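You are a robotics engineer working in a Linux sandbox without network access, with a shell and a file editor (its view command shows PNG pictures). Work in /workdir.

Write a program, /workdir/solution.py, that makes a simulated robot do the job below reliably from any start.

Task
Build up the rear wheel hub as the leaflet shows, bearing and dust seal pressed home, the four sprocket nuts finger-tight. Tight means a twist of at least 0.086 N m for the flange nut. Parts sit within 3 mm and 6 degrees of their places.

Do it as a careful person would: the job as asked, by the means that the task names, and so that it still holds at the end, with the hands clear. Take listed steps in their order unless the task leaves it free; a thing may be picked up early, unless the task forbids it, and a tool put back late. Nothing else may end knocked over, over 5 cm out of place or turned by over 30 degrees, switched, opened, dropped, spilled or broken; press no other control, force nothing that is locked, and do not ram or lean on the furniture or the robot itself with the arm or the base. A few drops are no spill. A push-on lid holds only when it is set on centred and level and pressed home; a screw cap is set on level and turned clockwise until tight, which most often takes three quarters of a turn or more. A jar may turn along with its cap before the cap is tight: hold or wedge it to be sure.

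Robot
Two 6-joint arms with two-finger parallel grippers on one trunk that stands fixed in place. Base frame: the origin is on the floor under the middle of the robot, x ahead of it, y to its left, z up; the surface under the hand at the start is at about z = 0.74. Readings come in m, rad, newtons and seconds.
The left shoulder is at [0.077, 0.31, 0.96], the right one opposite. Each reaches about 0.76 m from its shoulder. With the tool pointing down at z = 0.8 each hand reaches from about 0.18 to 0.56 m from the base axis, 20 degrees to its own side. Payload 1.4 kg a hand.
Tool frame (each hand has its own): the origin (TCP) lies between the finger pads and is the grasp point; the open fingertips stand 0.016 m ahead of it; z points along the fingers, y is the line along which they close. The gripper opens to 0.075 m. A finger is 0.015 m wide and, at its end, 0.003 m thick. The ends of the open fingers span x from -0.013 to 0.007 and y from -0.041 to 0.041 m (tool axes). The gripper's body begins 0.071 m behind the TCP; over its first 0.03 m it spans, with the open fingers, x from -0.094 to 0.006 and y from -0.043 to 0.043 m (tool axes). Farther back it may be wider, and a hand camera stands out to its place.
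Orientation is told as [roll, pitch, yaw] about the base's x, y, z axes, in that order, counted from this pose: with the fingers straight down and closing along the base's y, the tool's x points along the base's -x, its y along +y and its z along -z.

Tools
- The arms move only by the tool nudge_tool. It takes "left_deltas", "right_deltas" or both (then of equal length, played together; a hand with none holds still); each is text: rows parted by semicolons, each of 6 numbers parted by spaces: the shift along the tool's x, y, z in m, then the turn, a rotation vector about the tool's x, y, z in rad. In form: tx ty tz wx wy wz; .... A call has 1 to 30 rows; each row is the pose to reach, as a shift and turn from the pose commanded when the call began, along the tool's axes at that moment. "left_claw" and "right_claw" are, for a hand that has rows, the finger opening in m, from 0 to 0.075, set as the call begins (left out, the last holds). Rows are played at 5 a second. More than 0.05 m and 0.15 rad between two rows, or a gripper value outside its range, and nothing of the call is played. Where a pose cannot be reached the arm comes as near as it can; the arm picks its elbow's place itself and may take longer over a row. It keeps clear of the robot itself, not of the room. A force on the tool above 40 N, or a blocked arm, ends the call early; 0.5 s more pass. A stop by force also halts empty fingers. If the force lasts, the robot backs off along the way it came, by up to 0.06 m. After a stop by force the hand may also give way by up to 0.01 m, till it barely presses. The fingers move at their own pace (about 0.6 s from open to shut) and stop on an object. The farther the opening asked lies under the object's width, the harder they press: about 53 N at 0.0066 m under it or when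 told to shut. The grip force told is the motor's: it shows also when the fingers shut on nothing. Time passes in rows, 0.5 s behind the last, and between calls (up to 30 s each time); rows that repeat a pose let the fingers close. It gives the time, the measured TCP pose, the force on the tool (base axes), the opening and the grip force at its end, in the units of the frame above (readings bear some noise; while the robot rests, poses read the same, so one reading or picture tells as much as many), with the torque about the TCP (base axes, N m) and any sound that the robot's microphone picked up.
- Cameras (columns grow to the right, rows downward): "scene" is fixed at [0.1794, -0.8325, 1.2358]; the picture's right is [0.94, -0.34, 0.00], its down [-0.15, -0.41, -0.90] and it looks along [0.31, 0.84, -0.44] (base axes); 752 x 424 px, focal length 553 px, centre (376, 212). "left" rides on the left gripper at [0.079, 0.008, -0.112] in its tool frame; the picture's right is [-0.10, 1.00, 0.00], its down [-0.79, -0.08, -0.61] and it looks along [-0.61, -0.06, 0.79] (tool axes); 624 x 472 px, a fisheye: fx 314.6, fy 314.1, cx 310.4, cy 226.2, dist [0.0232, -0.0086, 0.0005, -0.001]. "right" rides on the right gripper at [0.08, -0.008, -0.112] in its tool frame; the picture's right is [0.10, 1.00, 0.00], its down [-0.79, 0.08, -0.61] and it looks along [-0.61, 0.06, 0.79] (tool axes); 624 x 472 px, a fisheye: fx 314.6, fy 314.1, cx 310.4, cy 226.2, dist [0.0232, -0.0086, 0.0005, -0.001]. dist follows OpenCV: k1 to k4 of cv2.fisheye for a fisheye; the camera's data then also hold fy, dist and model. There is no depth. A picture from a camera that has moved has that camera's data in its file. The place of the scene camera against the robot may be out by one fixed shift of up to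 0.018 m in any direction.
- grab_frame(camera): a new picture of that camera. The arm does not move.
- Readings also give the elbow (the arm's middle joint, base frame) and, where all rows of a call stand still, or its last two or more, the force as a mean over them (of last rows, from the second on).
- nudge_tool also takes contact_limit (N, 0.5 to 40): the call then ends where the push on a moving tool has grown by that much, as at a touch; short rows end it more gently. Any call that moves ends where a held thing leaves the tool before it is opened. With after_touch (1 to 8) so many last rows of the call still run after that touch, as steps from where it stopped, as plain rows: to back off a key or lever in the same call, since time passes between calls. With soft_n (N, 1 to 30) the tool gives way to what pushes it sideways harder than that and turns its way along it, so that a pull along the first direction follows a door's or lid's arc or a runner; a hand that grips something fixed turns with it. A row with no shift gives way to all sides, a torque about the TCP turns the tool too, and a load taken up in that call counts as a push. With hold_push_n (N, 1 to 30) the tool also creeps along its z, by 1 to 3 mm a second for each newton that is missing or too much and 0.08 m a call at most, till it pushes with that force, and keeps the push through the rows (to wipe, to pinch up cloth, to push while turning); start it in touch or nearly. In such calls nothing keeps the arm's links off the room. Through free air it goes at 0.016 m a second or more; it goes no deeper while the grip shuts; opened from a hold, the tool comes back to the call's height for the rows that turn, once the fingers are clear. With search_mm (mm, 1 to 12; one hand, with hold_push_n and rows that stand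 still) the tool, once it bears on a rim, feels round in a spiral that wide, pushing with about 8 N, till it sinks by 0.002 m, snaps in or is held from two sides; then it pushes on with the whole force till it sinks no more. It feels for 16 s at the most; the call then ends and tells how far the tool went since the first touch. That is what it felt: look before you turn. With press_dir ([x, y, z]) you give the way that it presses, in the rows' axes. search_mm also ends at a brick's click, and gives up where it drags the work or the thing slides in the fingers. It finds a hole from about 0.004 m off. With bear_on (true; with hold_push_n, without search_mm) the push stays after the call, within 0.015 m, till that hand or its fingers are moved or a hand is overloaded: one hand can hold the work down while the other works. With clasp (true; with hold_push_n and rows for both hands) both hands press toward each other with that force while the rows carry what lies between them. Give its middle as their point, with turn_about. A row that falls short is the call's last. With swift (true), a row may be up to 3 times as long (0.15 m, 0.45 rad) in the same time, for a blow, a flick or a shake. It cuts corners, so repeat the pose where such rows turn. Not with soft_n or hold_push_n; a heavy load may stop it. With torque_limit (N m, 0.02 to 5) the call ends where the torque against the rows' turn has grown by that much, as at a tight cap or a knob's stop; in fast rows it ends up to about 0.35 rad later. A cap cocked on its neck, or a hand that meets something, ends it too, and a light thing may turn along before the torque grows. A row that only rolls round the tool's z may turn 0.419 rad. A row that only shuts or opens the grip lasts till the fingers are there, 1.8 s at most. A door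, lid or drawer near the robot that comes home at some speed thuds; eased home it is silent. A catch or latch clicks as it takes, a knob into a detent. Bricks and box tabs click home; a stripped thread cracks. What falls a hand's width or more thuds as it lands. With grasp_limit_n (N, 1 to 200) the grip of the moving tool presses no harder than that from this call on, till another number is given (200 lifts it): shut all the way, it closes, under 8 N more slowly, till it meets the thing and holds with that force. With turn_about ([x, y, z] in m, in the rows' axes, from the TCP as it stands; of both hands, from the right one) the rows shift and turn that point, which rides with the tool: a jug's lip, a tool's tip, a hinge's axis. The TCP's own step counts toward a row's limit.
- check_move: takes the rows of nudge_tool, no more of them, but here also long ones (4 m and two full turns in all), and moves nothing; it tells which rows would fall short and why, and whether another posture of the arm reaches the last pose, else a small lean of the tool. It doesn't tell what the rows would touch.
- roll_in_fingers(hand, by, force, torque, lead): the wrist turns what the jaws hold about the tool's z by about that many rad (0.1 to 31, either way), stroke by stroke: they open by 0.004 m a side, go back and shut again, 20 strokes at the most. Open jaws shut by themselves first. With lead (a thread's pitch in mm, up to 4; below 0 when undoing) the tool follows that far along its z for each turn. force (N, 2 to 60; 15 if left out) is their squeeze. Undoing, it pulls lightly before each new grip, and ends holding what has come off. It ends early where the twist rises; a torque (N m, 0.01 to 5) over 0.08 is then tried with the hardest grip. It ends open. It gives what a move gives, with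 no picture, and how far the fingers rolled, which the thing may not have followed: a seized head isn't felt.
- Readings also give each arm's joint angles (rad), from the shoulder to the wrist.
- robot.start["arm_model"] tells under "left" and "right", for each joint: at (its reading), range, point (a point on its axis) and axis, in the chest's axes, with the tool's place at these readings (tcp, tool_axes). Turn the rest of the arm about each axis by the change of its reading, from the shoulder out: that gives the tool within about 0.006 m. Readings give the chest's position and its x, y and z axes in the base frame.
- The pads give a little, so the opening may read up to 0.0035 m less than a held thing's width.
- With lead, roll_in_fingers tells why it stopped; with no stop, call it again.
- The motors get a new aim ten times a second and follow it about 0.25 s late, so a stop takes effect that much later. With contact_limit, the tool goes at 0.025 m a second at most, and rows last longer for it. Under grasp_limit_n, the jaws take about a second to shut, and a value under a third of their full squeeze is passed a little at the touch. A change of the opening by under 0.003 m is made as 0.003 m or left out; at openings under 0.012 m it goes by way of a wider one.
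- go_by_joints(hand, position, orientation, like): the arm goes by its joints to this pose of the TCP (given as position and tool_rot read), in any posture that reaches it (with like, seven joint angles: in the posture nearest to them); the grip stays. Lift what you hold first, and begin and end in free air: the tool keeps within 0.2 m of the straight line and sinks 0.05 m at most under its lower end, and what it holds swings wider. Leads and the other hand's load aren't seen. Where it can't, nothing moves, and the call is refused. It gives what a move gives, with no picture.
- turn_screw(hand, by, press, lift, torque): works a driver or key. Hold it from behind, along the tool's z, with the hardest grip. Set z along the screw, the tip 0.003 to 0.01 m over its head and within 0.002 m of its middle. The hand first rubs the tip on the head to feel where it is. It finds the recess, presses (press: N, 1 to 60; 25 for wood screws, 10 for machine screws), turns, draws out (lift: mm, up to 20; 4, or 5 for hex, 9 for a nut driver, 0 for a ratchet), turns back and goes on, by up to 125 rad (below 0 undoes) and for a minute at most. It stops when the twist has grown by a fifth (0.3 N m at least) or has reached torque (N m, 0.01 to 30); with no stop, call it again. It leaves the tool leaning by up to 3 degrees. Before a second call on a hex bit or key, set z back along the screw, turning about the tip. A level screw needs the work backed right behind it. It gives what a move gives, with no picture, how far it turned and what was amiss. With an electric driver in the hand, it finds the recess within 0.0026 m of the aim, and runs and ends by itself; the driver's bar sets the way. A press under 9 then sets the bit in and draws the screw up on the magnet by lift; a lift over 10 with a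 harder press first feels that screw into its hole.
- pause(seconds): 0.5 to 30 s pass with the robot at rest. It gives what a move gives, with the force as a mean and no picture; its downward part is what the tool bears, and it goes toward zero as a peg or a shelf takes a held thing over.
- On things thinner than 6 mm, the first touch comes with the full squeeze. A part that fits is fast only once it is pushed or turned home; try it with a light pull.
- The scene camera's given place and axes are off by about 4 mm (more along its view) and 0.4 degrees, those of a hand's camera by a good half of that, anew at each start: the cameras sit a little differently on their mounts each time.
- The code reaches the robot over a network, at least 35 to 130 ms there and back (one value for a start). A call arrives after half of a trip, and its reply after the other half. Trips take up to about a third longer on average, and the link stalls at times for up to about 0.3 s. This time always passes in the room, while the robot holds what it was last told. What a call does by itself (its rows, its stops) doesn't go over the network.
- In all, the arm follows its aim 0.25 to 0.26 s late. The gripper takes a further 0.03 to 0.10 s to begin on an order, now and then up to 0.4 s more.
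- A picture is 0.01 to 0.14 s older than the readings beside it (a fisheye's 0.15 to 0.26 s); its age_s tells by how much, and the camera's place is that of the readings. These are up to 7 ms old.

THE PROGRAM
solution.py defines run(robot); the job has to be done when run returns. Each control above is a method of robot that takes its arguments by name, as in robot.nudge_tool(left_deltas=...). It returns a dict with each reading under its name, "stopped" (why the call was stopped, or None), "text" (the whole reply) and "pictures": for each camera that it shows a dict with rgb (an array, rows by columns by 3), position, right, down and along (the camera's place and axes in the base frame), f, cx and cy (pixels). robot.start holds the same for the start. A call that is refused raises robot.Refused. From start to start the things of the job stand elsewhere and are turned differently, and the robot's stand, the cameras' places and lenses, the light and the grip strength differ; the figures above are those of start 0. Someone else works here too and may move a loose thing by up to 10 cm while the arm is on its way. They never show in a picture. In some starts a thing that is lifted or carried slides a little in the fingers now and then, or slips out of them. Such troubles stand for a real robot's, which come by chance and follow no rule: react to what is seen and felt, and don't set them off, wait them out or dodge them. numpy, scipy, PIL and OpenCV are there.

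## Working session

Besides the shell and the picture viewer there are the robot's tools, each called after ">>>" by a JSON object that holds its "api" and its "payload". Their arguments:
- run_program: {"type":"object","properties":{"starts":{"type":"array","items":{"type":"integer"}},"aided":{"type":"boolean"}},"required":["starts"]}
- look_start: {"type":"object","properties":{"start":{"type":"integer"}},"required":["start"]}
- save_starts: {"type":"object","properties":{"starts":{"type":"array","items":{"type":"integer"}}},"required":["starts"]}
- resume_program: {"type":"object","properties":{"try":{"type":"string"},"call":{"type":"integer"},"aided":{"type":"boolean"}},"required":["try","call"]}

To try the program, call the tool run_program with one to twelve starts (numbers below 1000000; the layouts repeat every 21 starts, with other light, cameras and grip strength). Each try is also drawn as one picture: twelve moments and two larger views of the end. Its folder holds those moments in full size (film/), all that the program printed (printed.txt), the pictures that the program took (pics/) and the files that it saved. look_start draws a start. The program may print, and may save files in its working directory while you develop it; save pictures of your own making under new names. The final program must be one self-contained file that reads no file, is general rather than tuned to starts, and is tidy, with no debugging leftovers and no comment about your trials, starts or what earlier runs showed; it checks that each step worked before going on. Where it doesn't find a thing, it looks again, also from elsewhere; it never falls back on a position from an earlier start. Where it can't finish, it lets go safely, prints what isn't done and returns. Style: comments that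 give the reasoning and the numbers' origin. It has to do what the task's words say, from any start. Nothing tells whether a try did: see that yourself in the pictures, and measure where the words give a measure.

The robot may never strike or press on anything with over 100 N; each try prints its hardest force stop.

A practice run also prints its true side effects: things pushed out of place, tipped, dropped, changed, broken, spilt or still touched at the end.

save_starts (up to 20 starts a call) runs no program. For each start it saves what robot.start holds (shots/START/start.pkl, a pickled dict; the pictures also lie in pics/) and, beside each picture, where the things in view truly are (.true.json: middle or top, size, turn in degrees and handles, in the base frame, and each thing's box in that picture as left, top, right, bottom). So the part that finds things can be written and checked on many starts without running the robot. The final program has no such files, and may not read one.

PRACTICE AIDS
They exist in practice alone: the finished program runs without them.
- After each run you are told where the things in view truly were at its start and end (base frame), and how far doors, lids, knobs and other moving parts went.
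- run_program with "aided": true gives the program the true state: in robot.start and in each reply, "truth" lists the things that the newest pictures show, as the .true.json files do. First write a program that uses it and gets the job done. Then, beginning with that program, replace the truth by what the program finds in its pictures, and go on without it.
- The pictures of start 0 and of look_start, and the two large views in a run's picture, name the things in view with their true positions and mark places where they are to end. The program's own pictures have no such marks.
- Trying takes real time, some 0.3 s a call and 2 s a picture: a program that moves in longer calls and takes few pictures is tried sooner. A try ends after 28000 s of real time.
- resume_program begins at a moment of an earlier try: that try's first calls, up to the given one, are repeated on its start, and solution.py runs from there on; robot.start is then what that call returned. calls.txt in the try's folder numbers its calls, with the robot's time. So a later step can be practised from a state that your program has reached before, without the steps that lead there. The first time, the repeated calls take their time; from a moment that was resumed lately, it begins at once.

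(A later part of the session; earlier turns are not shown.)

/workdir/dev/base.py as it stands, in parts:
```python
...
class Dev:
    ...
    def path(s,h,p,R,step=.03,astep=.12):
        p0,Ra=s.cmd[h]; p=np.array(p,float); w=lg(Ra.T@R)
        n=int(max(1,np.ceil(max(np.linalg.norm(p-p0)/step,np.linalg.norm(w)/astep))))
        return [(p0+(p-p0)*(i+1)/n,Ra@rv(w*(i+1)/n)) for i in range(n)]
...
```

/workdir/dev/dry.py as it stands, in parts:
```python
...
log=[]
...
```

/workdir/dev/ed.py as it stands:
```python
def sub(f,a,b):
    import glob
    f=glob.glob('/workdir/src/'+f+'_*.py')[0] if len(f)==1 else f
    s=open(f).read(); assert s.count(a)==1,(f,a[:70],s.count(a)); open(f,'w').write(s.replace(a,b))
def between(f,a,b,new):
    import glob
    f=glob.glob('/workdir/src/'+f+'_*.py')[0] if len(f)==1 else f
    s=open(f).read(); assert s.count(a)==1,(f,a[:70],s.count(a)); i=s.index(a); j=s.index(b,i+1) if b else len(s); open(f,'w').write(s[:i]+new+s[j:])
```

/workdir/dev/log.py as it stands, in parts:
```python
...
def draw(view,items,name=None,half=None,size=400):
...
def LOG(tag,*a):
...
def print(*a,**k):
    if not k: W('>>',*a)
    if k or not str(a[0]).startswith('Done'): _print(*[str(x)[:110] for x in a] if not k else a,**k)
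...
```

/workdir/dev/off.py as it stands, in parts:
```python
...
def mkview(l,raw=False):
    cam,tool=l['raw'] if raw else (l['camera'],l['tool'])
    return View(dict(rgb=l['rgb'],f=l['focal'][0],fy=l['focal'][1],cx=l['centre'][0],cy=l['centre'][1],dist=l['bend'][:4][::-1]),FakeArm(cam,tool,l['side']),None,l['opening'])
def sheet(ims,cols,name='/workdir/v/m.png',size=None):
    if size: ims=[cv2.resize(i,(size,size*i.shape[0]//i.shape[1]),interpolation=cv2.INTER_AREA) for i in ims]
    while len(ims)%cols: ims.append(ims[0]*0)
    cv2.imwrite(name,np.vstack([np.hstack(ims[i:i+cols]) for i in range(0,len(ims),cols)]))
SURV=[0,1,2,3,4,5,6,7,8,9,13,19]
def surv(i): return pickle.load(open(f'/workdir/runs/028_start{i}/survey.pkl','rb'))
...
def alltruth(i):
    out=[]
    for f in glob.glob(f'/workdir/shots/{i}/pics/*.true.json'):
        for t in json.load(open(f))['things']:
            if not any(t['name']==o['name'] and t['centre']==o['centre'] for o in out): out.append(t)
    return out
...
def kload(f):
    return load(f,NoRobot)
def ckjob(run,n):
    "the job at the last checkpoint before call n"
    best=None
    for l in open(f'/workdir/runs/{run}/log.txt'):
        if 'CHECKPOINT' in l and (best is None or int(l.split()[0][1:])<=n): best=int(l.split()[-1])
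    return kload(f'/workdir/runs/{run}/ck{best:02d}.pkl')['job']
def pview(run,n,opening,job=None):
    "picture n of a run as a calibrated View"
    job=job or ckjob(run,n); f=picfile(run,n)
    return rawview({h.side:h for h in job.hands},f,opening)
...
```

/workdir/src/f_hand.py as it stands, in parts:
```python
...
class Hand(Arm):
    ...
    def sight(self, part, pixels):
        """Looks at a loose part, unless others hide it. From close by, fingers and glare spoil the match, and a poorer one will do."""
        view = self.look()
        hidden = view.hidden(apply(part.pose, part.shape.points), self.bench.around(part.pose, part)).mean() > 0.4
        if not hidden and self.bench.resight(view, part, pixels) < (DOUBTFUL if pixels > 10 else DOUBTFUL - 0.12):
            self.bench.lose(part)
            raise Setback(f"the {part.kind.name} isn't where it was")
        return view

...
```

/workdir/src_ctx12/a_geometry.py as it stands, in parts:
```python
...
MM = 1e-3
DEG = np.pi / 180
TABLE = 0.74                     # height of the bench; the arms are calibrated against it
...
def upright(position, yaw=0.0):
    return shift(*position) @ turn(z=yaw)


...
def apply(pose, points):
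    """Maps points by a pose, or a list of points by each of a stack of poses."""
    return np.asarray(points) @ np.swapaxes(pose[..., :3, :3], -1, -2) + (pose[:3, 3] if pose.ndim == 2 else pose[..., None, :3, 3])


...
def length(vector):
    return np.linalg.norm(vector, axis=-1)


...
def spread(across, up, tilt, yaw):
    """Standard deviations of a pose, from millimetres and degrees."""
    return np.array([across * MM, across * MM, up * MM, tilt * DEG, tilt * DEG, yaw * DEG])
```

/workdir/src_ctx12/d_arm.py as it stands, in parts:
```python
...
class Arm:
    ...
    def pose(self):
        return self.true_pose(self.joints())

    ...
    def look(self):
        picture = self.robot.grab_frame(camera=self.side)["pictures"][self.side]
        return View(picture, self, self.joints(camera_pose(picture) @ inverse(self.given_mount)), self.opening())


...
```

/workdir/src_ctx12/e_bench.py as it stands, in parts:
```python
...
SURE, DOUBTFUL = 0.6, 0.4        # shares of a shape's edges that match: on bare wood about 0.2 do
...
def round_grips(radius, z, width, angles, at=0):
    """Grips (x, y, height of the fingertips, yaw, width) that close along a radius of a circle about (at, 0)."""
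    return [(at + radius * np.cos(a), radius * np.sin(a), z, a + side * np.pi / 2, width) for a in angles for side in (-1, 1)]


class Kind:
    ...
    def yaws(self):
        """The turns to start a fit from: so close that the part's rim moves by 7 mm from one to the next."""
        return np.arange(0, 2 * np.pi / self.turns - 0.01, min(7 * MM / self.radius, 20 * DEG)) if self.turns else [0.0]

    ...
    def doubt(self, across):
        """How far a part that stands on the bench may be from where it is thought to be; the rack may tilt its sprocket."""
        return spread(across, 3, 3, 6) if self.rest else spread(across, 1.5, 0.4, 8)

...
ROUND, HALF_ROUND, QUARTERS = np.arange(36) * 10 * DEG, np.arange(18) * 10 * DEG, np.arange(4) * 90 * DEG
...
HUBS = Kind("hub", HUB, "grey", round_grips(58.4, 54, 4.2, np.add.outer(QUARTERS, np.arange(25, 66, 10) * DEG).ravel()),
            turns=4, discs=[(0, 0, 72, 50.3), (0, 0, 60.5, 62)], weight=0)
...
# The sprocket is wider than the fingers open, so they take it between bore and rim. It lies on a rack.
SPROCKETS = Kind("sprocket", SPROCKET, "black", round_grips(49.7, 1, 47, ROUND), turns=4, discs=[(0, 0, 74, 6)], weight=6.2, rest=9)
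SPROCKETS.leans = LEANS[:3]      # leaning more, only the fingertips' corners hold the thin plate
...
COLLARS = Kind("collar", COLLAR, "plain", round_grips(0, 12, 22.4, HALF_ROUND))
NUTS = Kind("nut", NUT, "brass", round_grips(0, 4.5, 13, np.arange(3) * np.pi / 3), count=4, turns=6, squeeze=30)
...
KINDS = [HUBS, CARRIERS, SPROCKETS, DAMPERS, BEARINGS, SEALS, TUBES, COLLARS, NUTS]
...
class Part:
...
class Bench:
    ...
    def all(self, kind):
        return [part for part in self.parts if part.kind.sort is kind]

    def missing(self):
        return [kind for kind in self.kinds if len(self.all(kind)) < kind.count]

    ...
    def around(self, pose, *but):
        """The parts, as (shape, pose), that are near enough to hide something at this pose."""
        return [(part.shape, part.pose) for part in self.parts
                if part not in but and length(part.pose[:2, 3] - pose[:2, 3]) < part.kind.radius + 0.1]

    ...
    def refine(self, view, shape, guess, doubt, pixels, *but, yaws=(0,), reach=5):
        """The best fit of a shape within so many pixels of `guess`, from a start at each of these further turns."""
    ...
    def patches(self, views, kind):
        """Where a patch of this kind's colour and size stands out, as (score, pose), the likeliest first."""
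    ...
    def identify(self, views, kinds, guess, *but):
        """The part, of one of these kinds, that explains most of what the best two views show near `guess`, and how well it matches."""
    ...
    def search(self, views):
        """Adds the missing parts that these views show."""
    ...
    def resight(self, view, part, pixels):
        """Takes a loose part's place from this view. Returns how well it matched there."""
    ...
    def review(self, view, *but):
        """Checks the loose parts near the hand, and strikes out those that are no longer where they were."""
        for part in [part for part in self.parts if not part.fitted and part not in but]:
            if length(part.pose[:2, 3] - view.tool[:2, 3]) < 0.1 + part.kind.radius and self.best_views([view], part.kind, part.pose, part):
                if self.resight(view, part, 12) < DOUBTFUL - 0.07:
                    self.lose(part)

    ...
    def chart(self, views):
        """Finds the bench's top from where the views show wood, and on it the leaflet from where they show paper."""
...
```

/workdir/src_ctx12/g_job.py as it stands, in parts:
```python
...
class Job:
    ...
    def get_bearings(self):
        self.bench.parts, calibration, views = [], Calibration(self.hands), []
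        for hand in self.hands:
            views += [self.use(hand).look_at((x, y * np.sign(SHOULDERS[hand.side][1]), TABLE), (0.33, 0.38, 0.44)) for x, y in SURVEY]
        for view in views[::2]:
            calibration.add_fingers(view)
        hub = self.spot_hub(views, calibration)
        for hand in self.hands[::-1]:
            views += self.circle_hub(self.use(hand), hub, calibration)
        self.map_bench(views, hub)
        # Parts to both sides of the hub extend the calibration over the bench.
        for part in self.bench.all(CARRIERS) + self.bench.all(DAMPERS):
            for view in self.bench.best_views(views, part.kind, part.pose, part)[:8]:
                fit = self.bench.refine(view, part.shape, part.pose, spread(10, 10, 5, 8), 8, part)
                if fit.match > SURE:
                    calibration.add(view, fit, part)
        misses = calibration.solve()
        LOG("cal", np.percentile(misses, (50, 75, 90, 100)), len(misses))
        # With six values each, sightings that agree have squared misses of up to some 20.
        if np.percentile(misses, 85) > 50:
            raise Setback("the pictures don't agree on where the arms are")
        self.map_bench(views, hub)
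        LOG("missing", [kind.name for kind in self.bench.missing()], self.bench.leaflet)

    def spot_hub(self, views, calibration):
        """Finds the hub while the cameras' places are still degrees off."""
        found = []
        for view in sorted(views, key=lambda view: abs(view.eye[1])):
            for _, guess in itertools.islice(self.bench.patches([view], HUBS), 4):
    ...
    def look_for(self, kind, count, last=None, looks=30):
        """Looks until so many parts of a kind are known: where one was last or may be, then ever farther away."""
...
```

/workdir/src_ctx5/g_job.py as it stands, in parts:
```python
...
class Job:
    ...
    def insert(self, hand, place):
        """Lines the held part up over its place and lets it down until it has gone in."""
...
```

View /workdir/v/m.png

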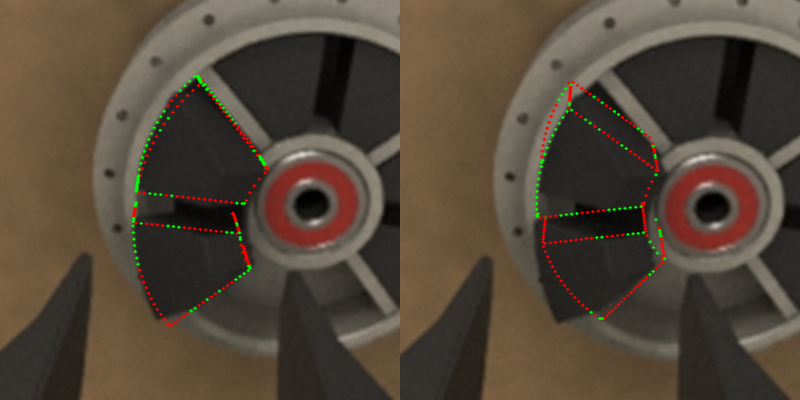

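```bash
cd /workdir; python - <<'E'
import sys; sys.path.insert(0,'dev')
from ed import *
sub('f','''        """Looks at a loose part, unless others hide it. From close by, fingers and glare spoil the match, and a poorer one will do."""
        view = self.look()
        hidden = view.hidden(apply(part.pose, part.shape.points), self.bench.around(part.pose, part)).mean() > 0.4
        if not hidden and self.bench.resight(view, part, pixels) < (DOUBTFUL if pixels > 10 else DOUBTFUL - 0.12):
''','''        """Looks at a loose part, unless others hide it."""
        view = self.look()
        hidden = view.hidden(apply(part.pose, part.shape.points), self.bench.around(part.pose, part)).mean() > 0.4
        # From close by, fingers and glare spoil the match. Askew on the hub a part may hardly match at all.
        least = DOUBTFUL - 0.12 * (pixels < 10) if part.level == TABLE else 0
        if not hidden and self.bench.resight(view, part, pixels) < least:
''')
sub('e','''        for part in [part for part in self.parts if not part.fitted and part not in but]:''','''        for part in [part for part in self.parts if not part.fitted and part.level == TABLE and part not in but]:''')
sub('g','''        LOG("missing", [kind.name for kind in self.bench.missing()], self.bench.leaflet)
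''','''        LOG("missing", [kind.name for kind in self.bench.missing()], self.bench.leaflet)
        # Nothing is to be stood on a part that has been overlooked.
        for kind in self.bench.missing():
            self.look_for(kind, kind.count)
        LOG("missing", [kind.name for kind in self.bench.missing()])
''')
sub('e','''round_grips(49.7, 1, 47, ROUND), turns=4''','''round_grips(49.7, 1, 47.7, np.arange(16) * 22.5 * DEG), turns=4''')
E
grep -h "identify nut" runs/0[3-5]*/log.txt | cut -c1-150 | awk '{$1="";$2="";print}' | head -70; grep -c . runs/056_start145/log.txt
```

```text
  identify nut [405.0 -422.5] -> 0 [58. 28. 29.] [[0.78], [0.62], [0.61]] TRUE ('[1.0 3.5 0.0]', 0)
  identify nut [415.0 -420.0] -> 1 [ 7. 39. 9.] [[0.44], [0.73], [0.47]] TRUE ('[-17.0 2.0 -4.0]', 95)
  identify nut [437.5 -480.0] -> 0 [61. 23. 15.] [[0.78], [0.59], [0.51]] TRUE ('[-17.5 1.0 0.0]', 0)
  identify nut [357.5 177.5] -> 1 [-2. 16. 3.] [[0.38], [0.55], [0.42]] TRUE ('[-2.5 -0.5 -2.0]', 101)
  identify nut [357.5 177.5] -> 1 [-2. 16. 3.] [[0.38], [0.55], [0.42]] TRUE ('[-2.5 -0.5 -2.0]', 101)
  identify nut [357.5 177.5] -> 1 [18. 51. 9.] [[0.38, 0.56], [0.55, 0.67], [0.42, 0.45]] TRUE ('[-2.5 -0.5 -2.0]', 101)
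  identify nut [440.0 497.5] -> 0 [39. 19. 7.] [[0.65], [0.54], [0.45]] TRUE ('[3.0 -5.5 0.0]', 0)
  identify nut [422.5 -380.0] -> 1 [-7. 23. 10.] [0.35, 0.6, 0.47] TRUE ('[-9.5 11.0 -4.0]', 92, 'h23')
  identify nut [420.0 -377.5] -> 1 [ -9. 52. -10.] [0.38, 0.68, 0.4] TRUE ('[-7.0 8.5 -4.0]', 92, 'h23')
  identify nut [377.5 -447.5] -> 0 [48. 21. 15.] [0.73, 0.56, 0.51] TRUE ('[-3.5 8.5 0.0]', 0, 'h12')
  identify nut [357.5 -390.0] -> 1 [-2. 21. 4.] [0.38, 0.61, 0.43] TRUE ('[-1.5 4.0 -4.0]', 95, 'h23')
  identify nut [375.0 -442.5] -> 0 [53. 24. 16.] [0.75, 0.59, 0.51] TRUE ('[-0.0 3.5 0.0]', 0, 'h12')
  identify nut [425.0 -275.0] -> 0 [47. 36. 18.] [0.78, 0.66, 0.56] TRUE ('[6.0 12.0 0.0]', 0, 'h12')
  identify nut [535.0 -250.0] -> 1 [-1. 21. -5.] [0.39, 0.54, 0.36] TRUE ('[-7.0 2.0 0.0]', 0, 'h12')
  identify nut [330.0 -307.5] -> 0 [49. 38. 16.] [0.75, 0.65, 0.53] TRUE ('[5.0 6.5 0.0]', 0, 'h12')
  identify nut [532.5 -247.5] -> 0 [46. 36. 6.] [0.77, 0.65, 0.45] TRUE ('[-4.5 0.5 0.0]', 0, 'h12')
  identify nut [535.0 -247.5] -> 0 [42. 36. 11.] [0.74, 0.7, 0.49] TRUE ('[-7.0 0.5 0.0]', 0, 'h12')
  identify nut [457.5 -75.0] -> 0 [42. 29. 10.] [0.73, 0.62, 0.48] TRUE ('[1.5 10.0 0.0]', 0, 'h12')
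  identify nut [457.5 -75.0] -> 0 [41. 35. 13.] [0.72, 0.64, 0.51] TRUE ('[1.5 10.0 0.0]', 0, 'h12')
  identify nut [720.0 85.0] -> 1 [25. 28. 15.] [0.63, 0.59, 0.53] TRUE ('[-14.0 -1.0 0.0]', 0, 'h12')
  identify nut [655.0 102.5] -> 0 [49. 26. 11.] [0.79, 0.54, 0.49] TRUE ('[-3.0 -0.5 0.0]', 0, 'h12')
  identify nut [705.0 87.5] -> 0 [34. 30. 10.] [0.7, 0.63, 0.49] TRUE ('[-0.0 -3.5 0.0]', 0, 'h12')
  identify nut [652.5 105.0] -> 0 [39. 29. 15.] [0.73, 0.62, 0.54] TRUE ('[-5.5 -1.0 0.0]', 0, 'h12')
  identify nut [720.0 85.0] -> 0 [33. 30. 15.] [0.69, 0.65, 0.54] TRUE ('[-14.0 0.0 0.0]', 0, 'h12')
  identify nut [655.0 105.0] -> 0 [47. 34. 10.] [0.81, 0.65, 0.49] TRUE ('[-4.0 -2.0 0.0]', 0, 'h12')
  identify nut [720.0 85.0] -> 0 [27. 26. 17.] [0.65, 0.62, 0.56] TRUE ('[-14.0 -1.0 0.0]', 0, 'h12')
  identify nut [652.5 105.0] -> 0 [41. 33. 7.] [0.76, 0.64, 0.47] TRUE ('[-2.5 -2.0 0.0]', 0, 'h12')
  identify nut [640.0 -127.5] -> 0 [49. 30. 11.] [0.79, 0.57, 0.49] TRUE ('[-6.0 -1.5 0.0]', 0, 'h12')
  identify nut [380.0 -222.5] -> 0 [60. 33. 9.] [0.86, 0.62, 0.47] TRUE ('[1.0 3.5 0.0]', 0, 'h12')
  identify nut [710.0 87.5] -> 1 [16. 23. 14.] [0.57, 0.58, 0.54] TRUE ('[-6.0 -1.5 0.0]', 0, 'h12')
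  identify nut [652.5 107.5] -> 1 [19. 24. 10.] [0.57, 0.56, 0.49] TRUE ('[-5.5 -2.5 0.0]', 0, 'h12')
  identify nut [595.0 125.0] -> 0 [23. 20. -1.] [0.6, 0.54, 0.39] TRUE ('[-5.0 0.0 0.0]', 0, 'h12')
  identify nut [595.0 127.5] -> 0 [48. 39. 17.] [0.64, 0.54, 0.54] TRUE ('[-5.0 -2.5 0.0]', 0, 'h12')
  identify nut [715.0 85.0] -> 0 [29. 24. 16.] [0.69, 0.58, 0.56] TRUE ('[-7.0 1.0 0.0]', 0, 'h12')
  identify nut [660.0 105.0] -> 0 [46. 26. 8.] [0.81, 0.62, 0.47] TRUE ('[-7.0 2.0 0.0]', 0, 'h12')
  identify nut [437.5 -447.5] -> 0 [45. 39. 13.] [0.76, 0.67, 0.51] TRUE ('[9.5 5.5 0.0]', 0, 'h12')
  identify nut [462.5 -360.0] -> 0 [44. 31. 16.] [0.74, 0.64, 0.53] TRUE ('[9.5 3.0 0.0]', 0, 'h12')
  identify nut [367.5 7.5] -> 0 [44. 28. 11.] [0.74, 0.64, 0.5] TRUE ('[-3.5 -2.5 0.0]', 0, 'h12')
  identify nut [430.0 -85.0] -> 0 [54. 22. 12.] [0.8, 0.51, 0.49] TRUE ('[3.0 0.0 0.0]', 0, 'h12')
  identify nut [710.0 87.5] -> 0 [29. 26. 14.] [0.7, 0.61, 0.55] TRUE ('[-4.0 -2.5 0.0]', 0, 'h12')
  identify nut [652.5 105.0] -> 0 [41. 39. 16.] [0.76, 0.7, 0.55] TRUE ('[-3.5 -2.0 0.0]', 0, 'h12')
  identify nut [527.5 -450.0] -> 1 [-1. 17. 8.] [0.39, 0.52, 0.46] TRUE ('[-7.5 -5.0 0.0]', 0, 'h12')
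  identify nut [527.5 -450.0] -> 1 [-1. 17. 8.] [0.39, 0.52, 0.46] TRUE ('[-7.5 -5.0 0.0]', 0, 'h12')
  identify nut [527.5 -450.0] -> 1 [-1. 17. 8.] [0.39, 0.52, 0.46] TRUE ('[-7.5 -5.0 0.0]', 0, 'h12')
  identify nut [525.0 -447.5] -> 1 [ -3. 25. -12.] [0.37, 0.57, 0.3] TRUE ('[-5.0 -7.5 0.0]', 0, 'h12')
  identify nut [525.0 -447.5] -> 1 [ 5. 14. -6.] [0.44, 0.47, 0.35] TRUE ('[-5.0 -7.5 0.0]', 0, 'h12')
  identify nut [527.5 -450.0] -> 1 [ 4. 22. 2.] [0.43, 0.51, 0.42] TRUE ('[-7.5 -5.0 0.0]', 0, 'h12')
  identify nut [527.5 -450.0] -> 1 [ 3. 21. 5.] [0.43, 0.53, 0.44] TRUE ('[-7.5 -5.0 0.0]', 0, 'h12')
  identify nut [525.0 -447.5] -> 1 [16. 20. 1.] [0.53, 0.52, 0.41] TRUE ('[-5.0 -7.5 0.0]', 0, 'h12')
  identify nut [335.0 -155.0] -> 2 [37. 29. 38.] [0.63, 0.62, 0.72] TRUE ('[-8.0 8.0 0.0]', 0, 'h12')
  identify nut [440.0 -195.0] -> 1 [ 9. 45. 12.] [0.47, 0.78, 0.5] TRUE ('[-8.0 9.0 -2.0]', 101, 'h19')
  identify nut [420.0 -240.0] -> 0 [50. 38. 7.] [0.79, 0.67, 0.46] TRUE ('[-5.0 8.0 0.0]', 0, 'h12')
  identify nut [457.5 -455.0] -> 0 [51. 25. 16.] [0.74, 0.52, 0.51] TRUE ('[13.5 12.0 0.0]', 0, 'h12')
  identify nut [580.0 -400.0] -> 0 [26. 21. 5.] [0.61, 0.52, 0.45] TRUE ('[12.0 12.0 0.0]', 0, 'h12')
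  identify nut [387.5 -440.0] -> 1 [26. 31. -6.] [0.6, 0.59, 0.35] TRUE ('[17.5 10.0 0.0]', 0, 'h12')
  identify nut [452.5 -492.5] -> 2 [13. 27. 42.] [0.5, 0.57, 0.75] TRUE None
  identify nut [392.5 -367.5] -> 0 [46. 23. 4.] [0.72, 0.53, 0.43] TRUE ('[14.5 11.5 0.0]', 0, 'h12')
  identify nut [457.5 -450.0] -> 1 [23. 25. 17.] [0.57, 0.56, 0.54] TRUE ('[15.5 14.0 0.0]', 0, 'h12')
  identify nut [457.5 -450.0] -> 1 [18. 22. 15.] [0.54, 0.55, 0.53] TRUE ('[15.5 14.0 0.0]', 0, 'h12')
  identify nut [375.0 -400.0] -> 1 [-3. 37. 13.] [0.38, 0.67, 0.51] TRUE ('[13.0 11.0 -4.0]', 95, 'h23')
  identify nut [432.5 -457.5] -> 1 [15. 33. 8.] [0.51, 0.66, 0.47] TRUE ('[16.5 13.5 0.0]', 0, 'h12')
  identify nut [432.5 -455.0] -> 1 [11. 27. 4.] [0.48, 0.61, 0.43] TRUE ('[16.5 11.0 0.0]', 0, 'h12')
  identify nut [432.5 -455.0] -> 1 [17. 24. 4.] [0.53, 0.58, 0.43] TRUE ('[16.5 11.0 0.0]', 0, 'h12')
  identify nut [432.5 -455.0] -> 1 [17. 27. 4.] [0.53, 0.61, 0.44] TRUE ('[16.5 11.0 0.0]', 0, 'h12')
  identify nut [457.5 -500.0] -> 1 [-1. 21. 11.] [0.39, 0.53, 0.49] TRUE ('[14.5 14.0 -4.0]', 92, 'h23')
  identify nut [457.5 -500.0] -> 1 [-5. 16. 8.] [0.36, 0.49, 0.47] TRUE ('[14.5 14.0 -4.0]', 92, 'h23')
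  identify nut [457.5 -500.0] -> 1 [ 2. 33. 12.] [0.46, 0.51, 0.47] TRUE ('[14.5 14.0 -4.0]', 92, 'h23')
  identify nut [457.5 -500.0] -> 1 [-10. 39. 14.] [0.36, 0.58, 0.47] TRUE ('[14.5 14.0 -4.0]', 92, 'h23')
  identify nut [377.5 -457.5] -> 1 [15. 22. 12.] [0.52, 0.55, 0.5] TRUE ('[15.5 11.5 0.0]', 0, 'h12')
  identify nut [377.5 -457.5] -> 1 [13. 23. 9.] [0.51, 0.57, 0.48] TRUE ('[15.5 11.5 0.0]', 0, 'h12')
530
```

```bash
cd /workdir; grep -n "nut" runs/056_start145/log.txt | grep -v "patch\|height\|stroke" | cut -c1-150 | sed -n 1,60p
```

```text
18:#57 t128 missing ['nut'] (np.float64(-0.2425000000000097), np.float64(0.18499999999998118), array([0.041, 0.694]))
142:#354 t608 find damper [0.742 0.253] ['nut']
208:#510 t831 ferry nut right lean 0.28 cost 0.73 [580.3 -400.7] -> [500.0 -380.0]
209:#516 t841 sight nut m 0.67 moved [3.3 -1.3 1.2 0.0 0.0 0.3] z 1.2
213:#523 t850 >> Setback: the grip on the nut is 16.1 mm wide
214:#528 t856 identify nut [457.5 -455.0] -> 0 [51. 25. 16.] [0.74, 0.52, 0.51] TRUE ('[13.5 12.0 0.0]', 0, 'h12')
216:#528 t856 identify nut [580.0 -400.0] -> 0 [26. 21.  5.] [0.61, 0.52, 0.45] TRUE ('[12.0 12.0 0.0]', 0, 'h12')
218:#528 t856 find nut [ 0.583 -0.403] ['nut']
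219:#528 t856 fetch nut right lean 0.07 cost 0.18 [457.1 -455.0] -> [409.2 6.4]
274:#632 t1150 >> Done: nut 1
276:#632 t1150 fetch nut right lean 0.00 cost 0.30 [580.6 -400.8] -> [340.4 -53.1]
320:#724 t1430 >> Done: nut 2
322:#728 t1440 find nut [ 0.7 -0.6] ['nut']
323:#730 t1442 find nut [ 0.55 -0.6 ] ['nut']
324:#732 t1445 identify nut [387.5 -440.0] -> 1 [26. 31. -6.] [0.6, 0.59, 0.35] TRUE ('[17.5 10.0 0.0]', 0, 'h12')
327:#732 t1445 find nut [ 0.4 -0.6] ['nut']
328:#732 t1445 flip nut right lean 0.56 cost 0.92 [388.1 -441.2] -> [467.3 -504.2]
329:#735 t1452 sight nut m 0.42 moved [0.8 -2.0 -0.2 0.0 0.0 -15.7] z -0.2
330:#737 t1454 sight nut m 0.38 moved [0.0 0.0 -0.2 0.0 0.0 0.0] z -0.2
331:#739 t1456 sight nut m 0.38 moved [0.0 0.0 -0.2 0.0 0.0 0.0] z -0.2
335:#753 t1481 identify nut [452.5 -492.5] -> 2 [13. 27. 42.] [0.5, 0.57, 0.75] TRUE None
337:#753 t1481 find nut [ 0.467 -0.504] ['nut']
338:#753 t1481 flip nut right lean 0.56 cost 0.98 [449.9 -491.5] -> [485.1 -462.9]
339:#758 t1490 sight nut m 0.58 moved [-0.0 -0.5 -0.0 0.0 0.0 20.1] z -0.0
340:#760 t1492 sight nut m 0.55 moved [0.5 -0.1 -0.1 0.0 0.0 -0.3] z -0.1
342:#762 t1495 sight nut m 0.56 moved [-0.1 0.2 0.0 0.0 0.0 -0.0] z 0.0
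344:#764 t1497 sight nut m 0.57 moved [0.1 -0.0 0.1 0.0 0.0 -0.0] z 0.1
346:#766 t1499 sight nut m 0.56 moved [-0.5 -0.9 -0.1 0.0 0.0 -0.0] z -0.1
349:#780 t1524 identify nut [392.5 -367.5] -> 0 [46. 23.  4.] [0.72, 0.53, 0.43] TRUE ('[14.5 11.5 0.0]', 0, 'h12')
351:#780 t1524 identify nut [457.5 -450.0] -> 1 [23. 25. 17.] [0.57, 0.56, 0.54] TRUE ('[15.5 14.0 0.0]', 0, 'h12')
353:#780 t1524 find nut [ 0.485 -0.463] []
354:#780 t1524 fetch nut right lean 0.00 cost 0.10 [392.2 -367.2] -> [342.8 9.4]
355:#786 t1538 sight nut m 0.72 moved [2.9 0.2 0.2 0.0 0.0 -1.0] z 0.2
356:#786 t1538 sight nut m 0.36 moved [0.0 0.0 0.1 -0.0 -0.0 0.0] z 0.1
397:#867 t1801 >> Done: nut 3
399:#868 t1804 flip nut right lean 0.84 cost 1.22 [457.3 -449.9] -> [372.7 -404.2]
400:#872 t1813 sight nut m 0.36 moved [0.0 0.0 0.1 -0.0 -0.0 0.0] z 0.1
401:#872 t1813 >> Setback: the nut isn't where it was
402:#876 t1819 identify nut [457.5 -450.0] -> 1 [18. 22. 15.] [0.54, 0.55, 0.53] TRUE ('[15.5 14.0 0.0]', 0, 'h12')
404:#876 t1819 find nut [ 0.457 -0.45 ] []
405:#876 t1819 flip nut right lean 0.56 cost 0.94 [456.8 -451.0] -> [467.3 -504.2]
406:#879 t1826 sight nut m 0.47 moved [4.3 -1.5 -0.1 0.0 0.0 17.4] z -0.1
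407:#879 t1826 >> Setback: the nut has to be taken another way
408:#880 t1828 flip nut right lean 0.84 cost 1.48 [461.1 -452.5] -> [372.7 -404.2]
409:#884 t1836 sight nut m 0.41 moved [-0.6 2.1 -0.1 0.0 0.0 0.2] z -0.1
410:#886 t1838 sight nut m 0.30 moved [0.0 0.0 -0.1 0.0 0.0 0.0] z -0.1
411:#888 t1840 sight nut m 0.40 moved [0.7 0.1 -0.8 0.0 0.0 1.3] z -0.8
414:#902 t1866 identify nut [375.0 -400.0] -> 1 [-3. 37. 13.] [0.38, 0.67, 0.51] TRUE ('[13.0 11.0 -4.0]', 95, 'h23')
416:#902 t1866 find nut [ 0.373 -0.404] []
417:#902 t1866 flip nut right lean 0.56 cost 0.96 [374.1 -400.3] -> [444.2 -467.3]
418:#905 t1872 sight nut m 0.57 moved [0.9 0.6 -0.3 0.0 0.0 0.1] z -0.3
419:#907 t1874 sight nut m 0.56 moved [0.2 -0.2 -0.2 0.0 0.0 -0.1] z -0.2
420:#909 t1876 sight nut m 0.55 moved [0.1 0.2 -0.4 0.0 0.0 1.0] z -0.4
423:#923 t1901 identify nut [432.5 -457.5] -> 1 [15. 33.  8.] [0.51, 0.66, 0.47] TRUE ('[16.5 13.5 0.0]', 0, 'h12')
425:#923 t1901 find nut [ 0.444 -0.467] []
426:#923 t1901 flip nut right lean 0.84 cost 1.24 [431.1 -458.1] -> [372.7 -424.2]
427:#926 t1908 sight nut m 0.37 moved [0.0 0.0 -0.0 0.0 -0.1 -0.0] z -0.0
428:#926 t1908 >> Setback: the nut isn't where it was
429:#930 t1913 identify nut [432.5 -455.0] -> 1 [11. 27.  4.] [0.48, 0.61, 0.43] TRUE ('[16.5 11.0 0.0]', 0, 'h12')
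431:#930 t1913 find nut [ 0.431 -0.458] []
```

```bash
cd /workdir; ls runs/056_start145/k | grep ident | tr '\n' ' '; cat > dev/e1.py <<'E'
from off import *
ims=[]
for f in sorted(glob.glob('/workdir/runs/056_start145/k/*identify*'))[:40]:
    S=kload(f)
    if S['sort'] is not NUTS: continue
    v=S['view']; g=S['guess']; B=Bench(); B.parts=[p for p in S['parts'] if length(p.pose[:2,3]-g[:2,3])>.015]
    T=[t for t in S['truth'] if 'nut' in t['name']]; t=min(T,key=lambda t:length(np.array(t['centre'][:2])-g[:2,3]-(.015,.012))) if T else None
    o=[]
    for zd in (1.5,5):
        fs=[B.refine(v,k.shape,g,spread(8,zd,.4,8),12,yaws=k.yaws()) for k in NUTS.postures]
        o.append(' '.join('%.2f(%.1f)'%(f.match,(f.pose[2,3]-TABLE)*1e3) for f in fs))
        if zd==1.5: ims+=[draw(v,[(k.shape,f.pose)],half=22,size=200) for k,f in zip(NUTS.postures[:2],fs)]
    print(os.path.basename(f),t and t['tilt'],'r%.2f'%length(v.eye-g[:3,3]),*o,sep=' | ')
sheet(ims[:24],6)
E
cd dev; python e1.py 2>&1 | cut -c1-400
```

```text
0354_identify247.pkl 0528_identify-400.pkl 0528_identify-455.pkl 0732_identify-440.pkl 0753_identify-492.pkl 0780_identify-367.pkl 0780_identify-450.pkl 0876_identify-450.pkl 0902_identify-400.pkl 0923_identify-457.pkl 0930_identify-455.pkl 0937_identify-455.pkl 0944_identify-455.pkl 0969_identify-500.pkl 0976_identify-500.pkl 0978_identify-500.pkl 0980_identify-500.pkl 1001_identify-457.pkl 1013_identify-457.pkl 1034_identify-402.pkl 1055_identify-457.pkl 1062_identify-457.pkl 1074_identify-457.pkl 1087_identify-457.pkl 0528_identify-400.pkl | 0 | r0.30 | 0.61(0.2) 0.52(0.0) 0.45(-0.3) | 0.62(2.0) 0.53(2.3) 0.47(-3.4)
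0528_identify-455.pkl | 0 | r0.27 | 0.74(0.1) 0.52(-0.1) 0.51(0.0) | 0.74(0.9) 0.53(-1.0) 0.51(-0.1)
0732_identify-440.pkl | 0 | r0.30 | 0.60(0.1) 0.59(0.1) 0.35(-0.2) | 0.59(0.5) 0.58(1.2) 0.34(-4.6)
0753_identify-492.pkl | None | r0.29 | 0.50(0.1) 0.57(-0.1) 0.75(-0.1) | 0.52(1.6) 0.57(-0.3) 0.74(-0.8)
0780_identify-367.pkl | 0 | r0.29 | 0.72(0.2) 0.53(-0.1) 0.43(-0.1) | 0.73(2.1) 0.53(-1.2) 0.44(-3.3)
0780_identify-450.pkl | 0 | r0.29 | 0.57(-0.0) 0.56(0.1) 0.54(-0.1) | 0.56(-0.9) 0.55(0.7) 0.54(-2.0)
0876_identify-450.pkl | 0 | r0.30 | 0.54(0.0) 0.55(0.0) 0.53(-0.0) | 0.53(-0.2) 0.56(-0.2) 0.52(-0.5)
0902_identify-400.pkl | 95 | r0.30 | 0.38(-0.0) 0.67(-0.3) 0.51(0.1) | 0.38(-0.5) 0.68(-2.6) 0.52(1.5)
0923_identify-457.pkl | 0 | r0.30 | 0.51(0.0) 0.66(-0.0) 0.47(-0.3) | 0.52(0.4) 0.65(0.1) 0.49(-2.9)
0930_identify-455.pkl | 0 | r0.30 | 0.48(-0.1) 0.61(-0.0) 0.43(0.1) | 0.49(-1.2) 0.62(-0.1) 0.42(-1.2)
0937_identify-455.pkl | 0 | r0.30 | 0.53(-0.1) 0.58(-0.1) 0.43(-0.2) | 0.54(-0.8) 0.59(-1.0) 0.44(-1.9)
0944_identify-455.pkl | 0 | r0.30 | 0.53(-0.1) 0.61(0.0) 0.44(-0.2) | 0.54(-0.5) 0.60(0.2) 0.44(-2.1)
0969_identify-500.pkl | 92 | r0.30 | 0.39(-0.2) 0.53(-0.0) 0.49(-0.0) | 0.40(-1.3) 0.54(-0.1) 0.49(-0.5)
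0976_identify-500.pkl | 92 | r0.30 | 0.36(-0.2) 0.49(0.1) 0.47(0.1) | 0.37(-1.5) 0.48(0.9) 0.47(1.1)
0978_identify-500.pkl | 92 | r0.30 | 0.36(-0.2) 0.49(0.1) 0.47(0.1) | 0.37(-1.5) 0.48(0.9) 0.47(1.1)
0980_identify-500.pkl | 92 | r0.30 | 0.36(-0.2) 0.49(0.1) 0.47(0.1) | 0.37(-1.5) 0.48(0.9) 0.47(1.1)
1001_identify-457.pkl | 0 | r0.30 | 0.52(0.2) 0.55(0.0) 0.50(-0.0) | 0.49(0.4) 0.54(-0.1) 0.50(-0.4)
1013_identify-457.pkl | 0 | r0.30 | 0.51(0.1) 0.57(-0.1) 0.48(-0.2) | 0.48(-0.1) 0.57(-0.6) 0.50(-1.8)
1034_identify-402.pkl | 95 | r0.30 | 0.48(-0.1) 0.66(-0.1) 0.41(-0.1) | 0.49(-1.1) 0.67(-1.7) 0.43(-1.3)
1055_identify-457.pkl | 0 | r0.30 | 0.57(0.1) 0.60(0.1) 0.49(0.0) | 0.56(0.5) 0.59(0.6) 0.48(-0.6)
1062_identify-457.pkl | 0 | r0.30 | 0.58(0.2) 0.63(0.0) 0.50(0.1) | 0.58(1.2) 0.63(0.4) 0.51(0.8)
1074_identify-457.pkl | 0 | r0.30 | 0.50(0.0) 0.61(-0.0) 0.45(-0.3) | 0.49(-0.1) 0.61(-0.2) 0.46(-2.8)
1087_identify-457.pkl | 0 | r0.30 | 0.52(0.1) 0.60(-0.1) 0.51(0.0) | 0.52(0.2) 0.60(-1.2) 0.51(0.3)
```

View /workdir/v/m.png

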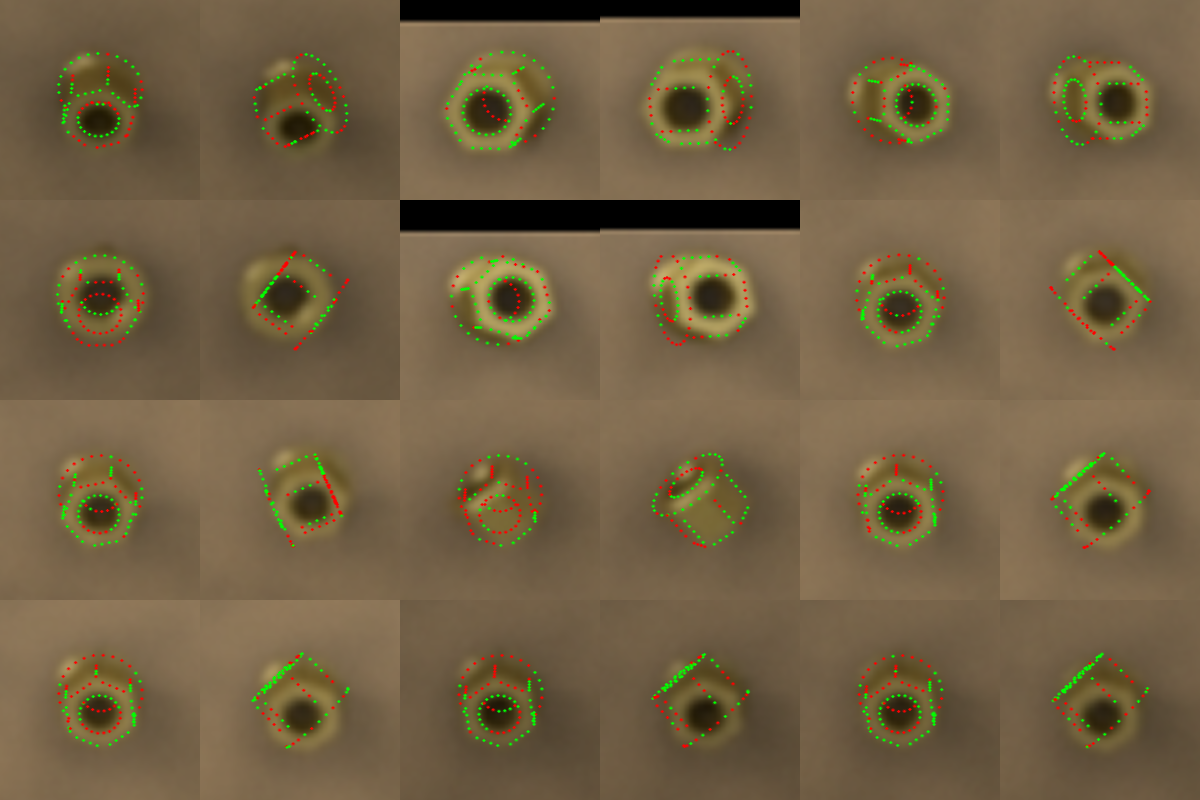

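```bash
cd /workdir; cat > dev/e2.py <<'E'
from off import *
import re
# close views of parts that were about to be flipped or fetched after a drop
for run in ('056_start145',):
  L=open(f'/workdir/runs/{run}/log.txt').read().split('\n'); truth=None
  calls=[int(l.split()[0]) for l in open(f'/workdir/runs/{run}/calls.txt') if 'grab_frame' in l]
  for i,l in enumerate(L):
    if ' identify nut' in l: truth=l.split('TRUE')[1][-12:]
    if ' flip nut' in l or (' fetch nut' in l):
        n=int(l.split()[0][1:]); xy=np.array(l.split('[')[1].split(']')[0].split(),float)*MM
        n2=next(c for c in calls if c>n)
        if 'fetch' in l: n2=next(c for c in calls if c>n2)
        job=ckjob(run,n2); v=pview(run,n2,.03,job); B=Bench(); g=upright((*xy,TABLE))
        fs=[B.refine(v,k.shape,g,k.doubt(8),12,yaws=k.yaws()) for k in NUTS.postures]
        print(n2,l.split()[2],truth,'r%.2f'%length(v.eye-g[:3,3]),' '.join('%.2f/%.0f'%(f.match,f.extent) for f in fs),[round(f.extent*(f.match-k.sure+.2)) for f,k in zip(fs,NUTS.postures)])
E
cd dev; python e2.py 2>&1 | cut -c1-400; cat dry.py | head -40
```

```text
534 fetch ', 0, 'h12') r0.20 0.68/197 0.49/147 0.47/183 [55, 24, 13]
638 fetch ', 0, 'h12') r0.20 0.67/195 0.51/168 0.40/179 [52, 30, 0]
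735 flip ', 0, 'h12') r0.21 0.55/223 0.49/126 0.54/167 [34, 20, 24]
756 flip  None r0.21 0.36/210 0.43/126 0.74/154 [-8, 12, 53]
786 fetch ', 0, 'h12') r0.20 0.73/190 0.51/169 0.46/179 [63, 30, 11]
872 flip ', 0, 'h12') r0.17 0.65/194 0.54/176 0.55/192 [49, 37, 29]
879 flip ', 0, 'h12') r0.21 0.49/222 0.49/125 0.47/167 [21, 20, 12]
884 flip ', 0, 'h12') r0.17 0.65/194 0.51/178 0.51/195 [49, 32, 22]
905 flip , 95, 'h23') r0.21 0.34/212 0.56/126 0.32/157 [-13, 29, -12]
926 flip ', 0, 'h12') r0.17 0.65/184 0.54/187 0.51/188 [46, 39, 20]
933 flip ', 0, 'h12') r0.17 0.55/188 0.45/165 0.45/188 [27, 19, 10]
940 flip ', 0, 'h12') r0.17 0.57/188 0.45/165 0.49/188 [33, 20, 17]
947 flip ', 0, 'h12') r0.21 0.55/210 0.45/126 0.60/156 [31, 16, 31]
972 flip , 92, 'h23') r0.17 0.41/188 0.48/199 0.46/189 [2, 29, 11]
983 flip , 92, 'h23') r0.17 0.41/186 0.50/174 0.43/189 [2, 30, 6]
1004 flip ', 0, 'h12') r0.21 0.58/211 0.49/128 0.53/155 [37, 20, 21]
1009 flip ', 0, 'h12') r0.18 0.63/191 0.46/167 0.36/184 [43, 21, -7]
1016 flip ', 0, 'h12') r0.17 0.68/190 0.51/172 0.56/189 [52, 32, 29]
1037 flip , 95, 'h23') r0.21 0.34/216 0.54/125 0.41/159 [-13, 26, 2]
1058 flip ', 0, 'h12') r0.17 0.55/185 0.43/183 0.42/186 [28, 19, 4]
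1065 flip ', 0, 'h12') r0.21 0.52/210 0.46/125 0.58/156 [26, 17, 29]
1070 flip ', 0, 'h12') r0.17 0.63/192 0.44/165 0.48/193 [45, 18, 15]
1077 flip ', 0, 'h12') r0.17 0.57/186 0.47/186 0.39/188 [32, 26, -1]
# offline dry run of the planner on the true layouts
from off import *
import off
R=pickle.load(open('/workdir/dev/benches.pkl','rb')); KN={k.name:k for k in KINDS}
start=pickle.load(open('/workdir/shots/0/start.pkl','rb'))
class FR:
    class Refused(Exception): pass
FR.start=start
log=[]
def LOG(tag,*a):
    if tag in('ferry','drag','fetch','flip'):
        p=a[0]; lean=np.arccos(min(1,-p.grasp[2,2])); log.append('%s%s.%s(%.1f,%.1f)'%({'ferry':'>>','drag':'==','fetch':'','flip':'~~'}[tag],p.part.kind.name[:3],p.hand.side[0],lean,p.cost))
    if tag=='site': log.append('site%s c%.1f from%s'%(a[0].round(2),a[1],a[2].round(2)))
off.LOG=LOG
def put(self,path,claw=None,**o):
    self.aim=path[-1]; P=shift(*SHOULDERS[self.side])@forward(self.aim)
    self.readings[self.side+'_position']=P[:3,3]; self.readings[self.side+'_tool_rot']=Rotation.from_matrix(P[:3,:3]@DOWNWARD).as_euler('xyz')
    if claw is not None and not self.part: self.readings[self.side+'_grip_width']=max(claw,0)
    self.rows=getattr(self,'rows',0)+len(path)+3
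    c=self.clearance(self.true_pose(np.array(path)),self.opening(),*[p for p in self.bench.parts if p.fitted or p is getattr(self,'tgt',None)]).min()
    if c<0: log.append('HIT%.0f'%(c*1e3))
Arm.play=put; Arm.anchor=lambda s:setattr(s,'adrift',False); Hand.give=lambda s,j,f,point=0:np.zeros(6)
def take(self,part,grasp,width):
    self.tgt=part; depth=part.shape.height-apply(grasp,(0,0,TIPS))[2]
    hover=self.within_reach(shift(z=max(depth+.03,.05))@part.pose@grasp); self.travel(hover,min(width+GAP,.075),rest=0); self.arrive(hover); self.arrive(part.pose@grasp)
    self.readings[self.side+'_grip_width']=width; self.bench.parts.remove(part); self.part,self.grip,self.width=part,inverse(grasp),width
Hand.take=take; Hand.look=lambda s:None; Hand.see_held=lambda s,*a:None; Hand.sight=lambda s,*a:None
def seat(self,kind,places):
    hand,place=self.fetch(kind,places,self.hands if kind is not NUTS else [self.nearest_hand(self.site)],(self.lean,) if kind is NUTS else kind.leans[:4 if kind is SEALS else 6]); S=SEATS[kind]; g=self.base.pose@place@shift(z=(S.rim+HOVER)*MM); hand.carry_over(g); hand.arrive(g@inverse(hand.grip)); hand.arrive(shift(z=(S.low-S.rim-HOVER)*MM)@g@inverse(hand.grip))
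    part=hand.let_go(self.base.pose@place@shift(z=S.home*MM)); part.fitted=part.fast=True; hand.rise()
    if kind is not NUTS: h,P=self.pressing(place@shift(z=S.home*MM+part.shape.height),PRESSES[kind][0],ALL_TURNS[::12] if kind is DAMPERS else ALL_TURNS); self.visit(h,P,SHUT); (h is not hand or P[2,2]>-.99) and log.append('p%s%.1f'%(h.side[0],np.arccos(-P[2,2])))
    return part
Job.see_base=lambda *a:None
Job.seat=seat
def fit_nut(s,stud):
    hand, at = s.nearest_hand(s.site), (s.base.pose @ stud)[:3, 3]; ahead = heading(at - SHOULDERS[hand.side])
    s.lean = next((lean for lean in LEANS[:3] if hand.slack(tool_pose(at + 0.075 * UP, ahead, lean)) > 0.1), LEANS[3]); s.seat(NUTS,[stud])
Job.fit_nut=fit_nut
def find(s,kind):
    L=[p for p in s.bench.all(kind) if not p.fitted]
```

```bash
cd /workdir; cat > dev/e3.py <<'E'
from off import *
import off
for i in SURV:
    S=surv(i); views=[mkview(l) for l in S['views'] if l['tag']=='survey'] or [mkview(l) for l in S['views']]
    T=alltruth(i); nuts=np.array([t['centre'][:2] for t in T if 'nut' in t['name']]); col=np.array([t['centre'][:2] for t in T if 'collar' in t['name']])
    B=Bench(); B.parts=[Part(HUBS,S['hub'] if isinstance(S['hub'],np.ndarray) else S['hub'].pose)]; B.chart(views)
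    B.kinds=KINDS[:-2]; B.search(views); o=[]
    for kind,TT in ((NUTS,nuts),(COLLARS,col)):
      for score,g in itertools.islice(B.patches(views,kind),12):
        part,m=B.identify(views,[kind],g)
        if part and m>.42: o.append('%s%s s%.2f m%.2f'%(kind.name[0],'T' if len(TT) and length(TT-part.pose[:2,3]).min()<.035 else 'F!',score,m))
    print(i,len(views),' | '.join(o))
E
cd dev; time python e3.py 2>&1 | cut -c1-300
```

```text
0 8 nT s0.83 m0.86 | nT s0.80 m0.73 | nT s0.75 m0.69 | nT s0.75 m0.79 | cT s0.54 m0.76 | cF! s0.50 m0.43 | cF! s0.49 m0.43
1 8 nT s0.83 m0.84 | nT s0.80 m0.84 | nT s0.79 m0.78 | nT s0.69 m0.75 | cF! s0.56 m0.69 | cF! s0.46 m0.45 | cF! s0.45 m0.44
2 8 nT s0.84 m0.78 | nT s0.77 m0.83 | nT s0.73 m0.89 | cT s0.58 m0.69 | cF! s0.49 m0.52 | cF! s0.48 m0.49 | cF! s0.47 m0.44 | cF! s0.47 m0.54 | cF! s0.47 m0.43 | cF! s0.45 m0.45
3 8 nT s0.84 m0.86 | nT s0.83 m0.90 | nT s0.83 m0.81 | nF! s0.58 m0.68 | cT s0.79 m0.71 | cF! s0.55 m0.88 | cF! s0.48 m0.44 | cF! s0.46 m0.54 | cF! s0.46 m0.47 | cF! s0.45 m0.52
4 8 nT s0.84 m0.79 | nT s0.83 m0.77 | nT s0.72 m0.79 | nT s0.72 m0.77 | cT s0.51 m0.79 | cF! s0.47 m0.49 | cF! s0.42 m0.43 | cF! s0.41 m0.46
5 8 nT s0.86 m0.83 | nT s0.82 m0.84 | nT s0.81 m0.79 | nT s0.80 m0.80 | cT s0.71 m0.72 | cF! s0.51 m0.46 | cF! s0.50 m0.49
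6 8 nT s0.84 m0.77 | nT s0.78 m0.51 | nT s0.76 m0.79 | nT s0.75 m0.75 | nT s0.32 m0.52 | cT s0.63 m0.68 | cF! s0.47 m0.56 | cF! s0.47 m0.45 | cF! s0.45 m0.46 | cF! s0.44 m0.42
7 8 nT s0.82 m0.83 | nT s0.80 m0.78 | nT s0.72 m0.82 | nT s0.72 m0.67 | cF! s0.45 m0.43 | cF! s0.44 m0.51
8 8 nT s0.84 m0.73 | nT s0.82 m0.82 | nT s0.82 m0.83 | nT s0.64 m0.68 | cT s0.58 m0.73 | cF! s0.47 m0.45
9 8 nT s0.85 m0.77 | nT s0.81 m0.74 | nT s0.81 m0.76 | nT s0.80 m0.79 | cT s0.58 m0.60 | cF! s0.49 m0.43 | cF! s0.47 m0.49 | cF! s0.47 m0.43 | cF! s0.47 m0.45
13 8 nT s0.84 m0.77 | nT s0.84 m0.81 | nT s0.83 m0.83 | nT s0.82 m0.81 | cT s0.83 m0.68 | cF! s0.57 m0.61 | cF! s0.47 m0.47 | cF! s0.44 m0.58
19 8 nT s0.82 m0.85 | nT s0.77 m0.82 | nT s0.74 m0.75 | nT s0.69 m0.82 | cT s0.56 m0.71 | cF! s0.48 m0.48 | cF! s0.47 m0.44 | cF! s0.45 m0.43
real	1m43.282s
user	1m41.268s
sys	0m1.519s
```

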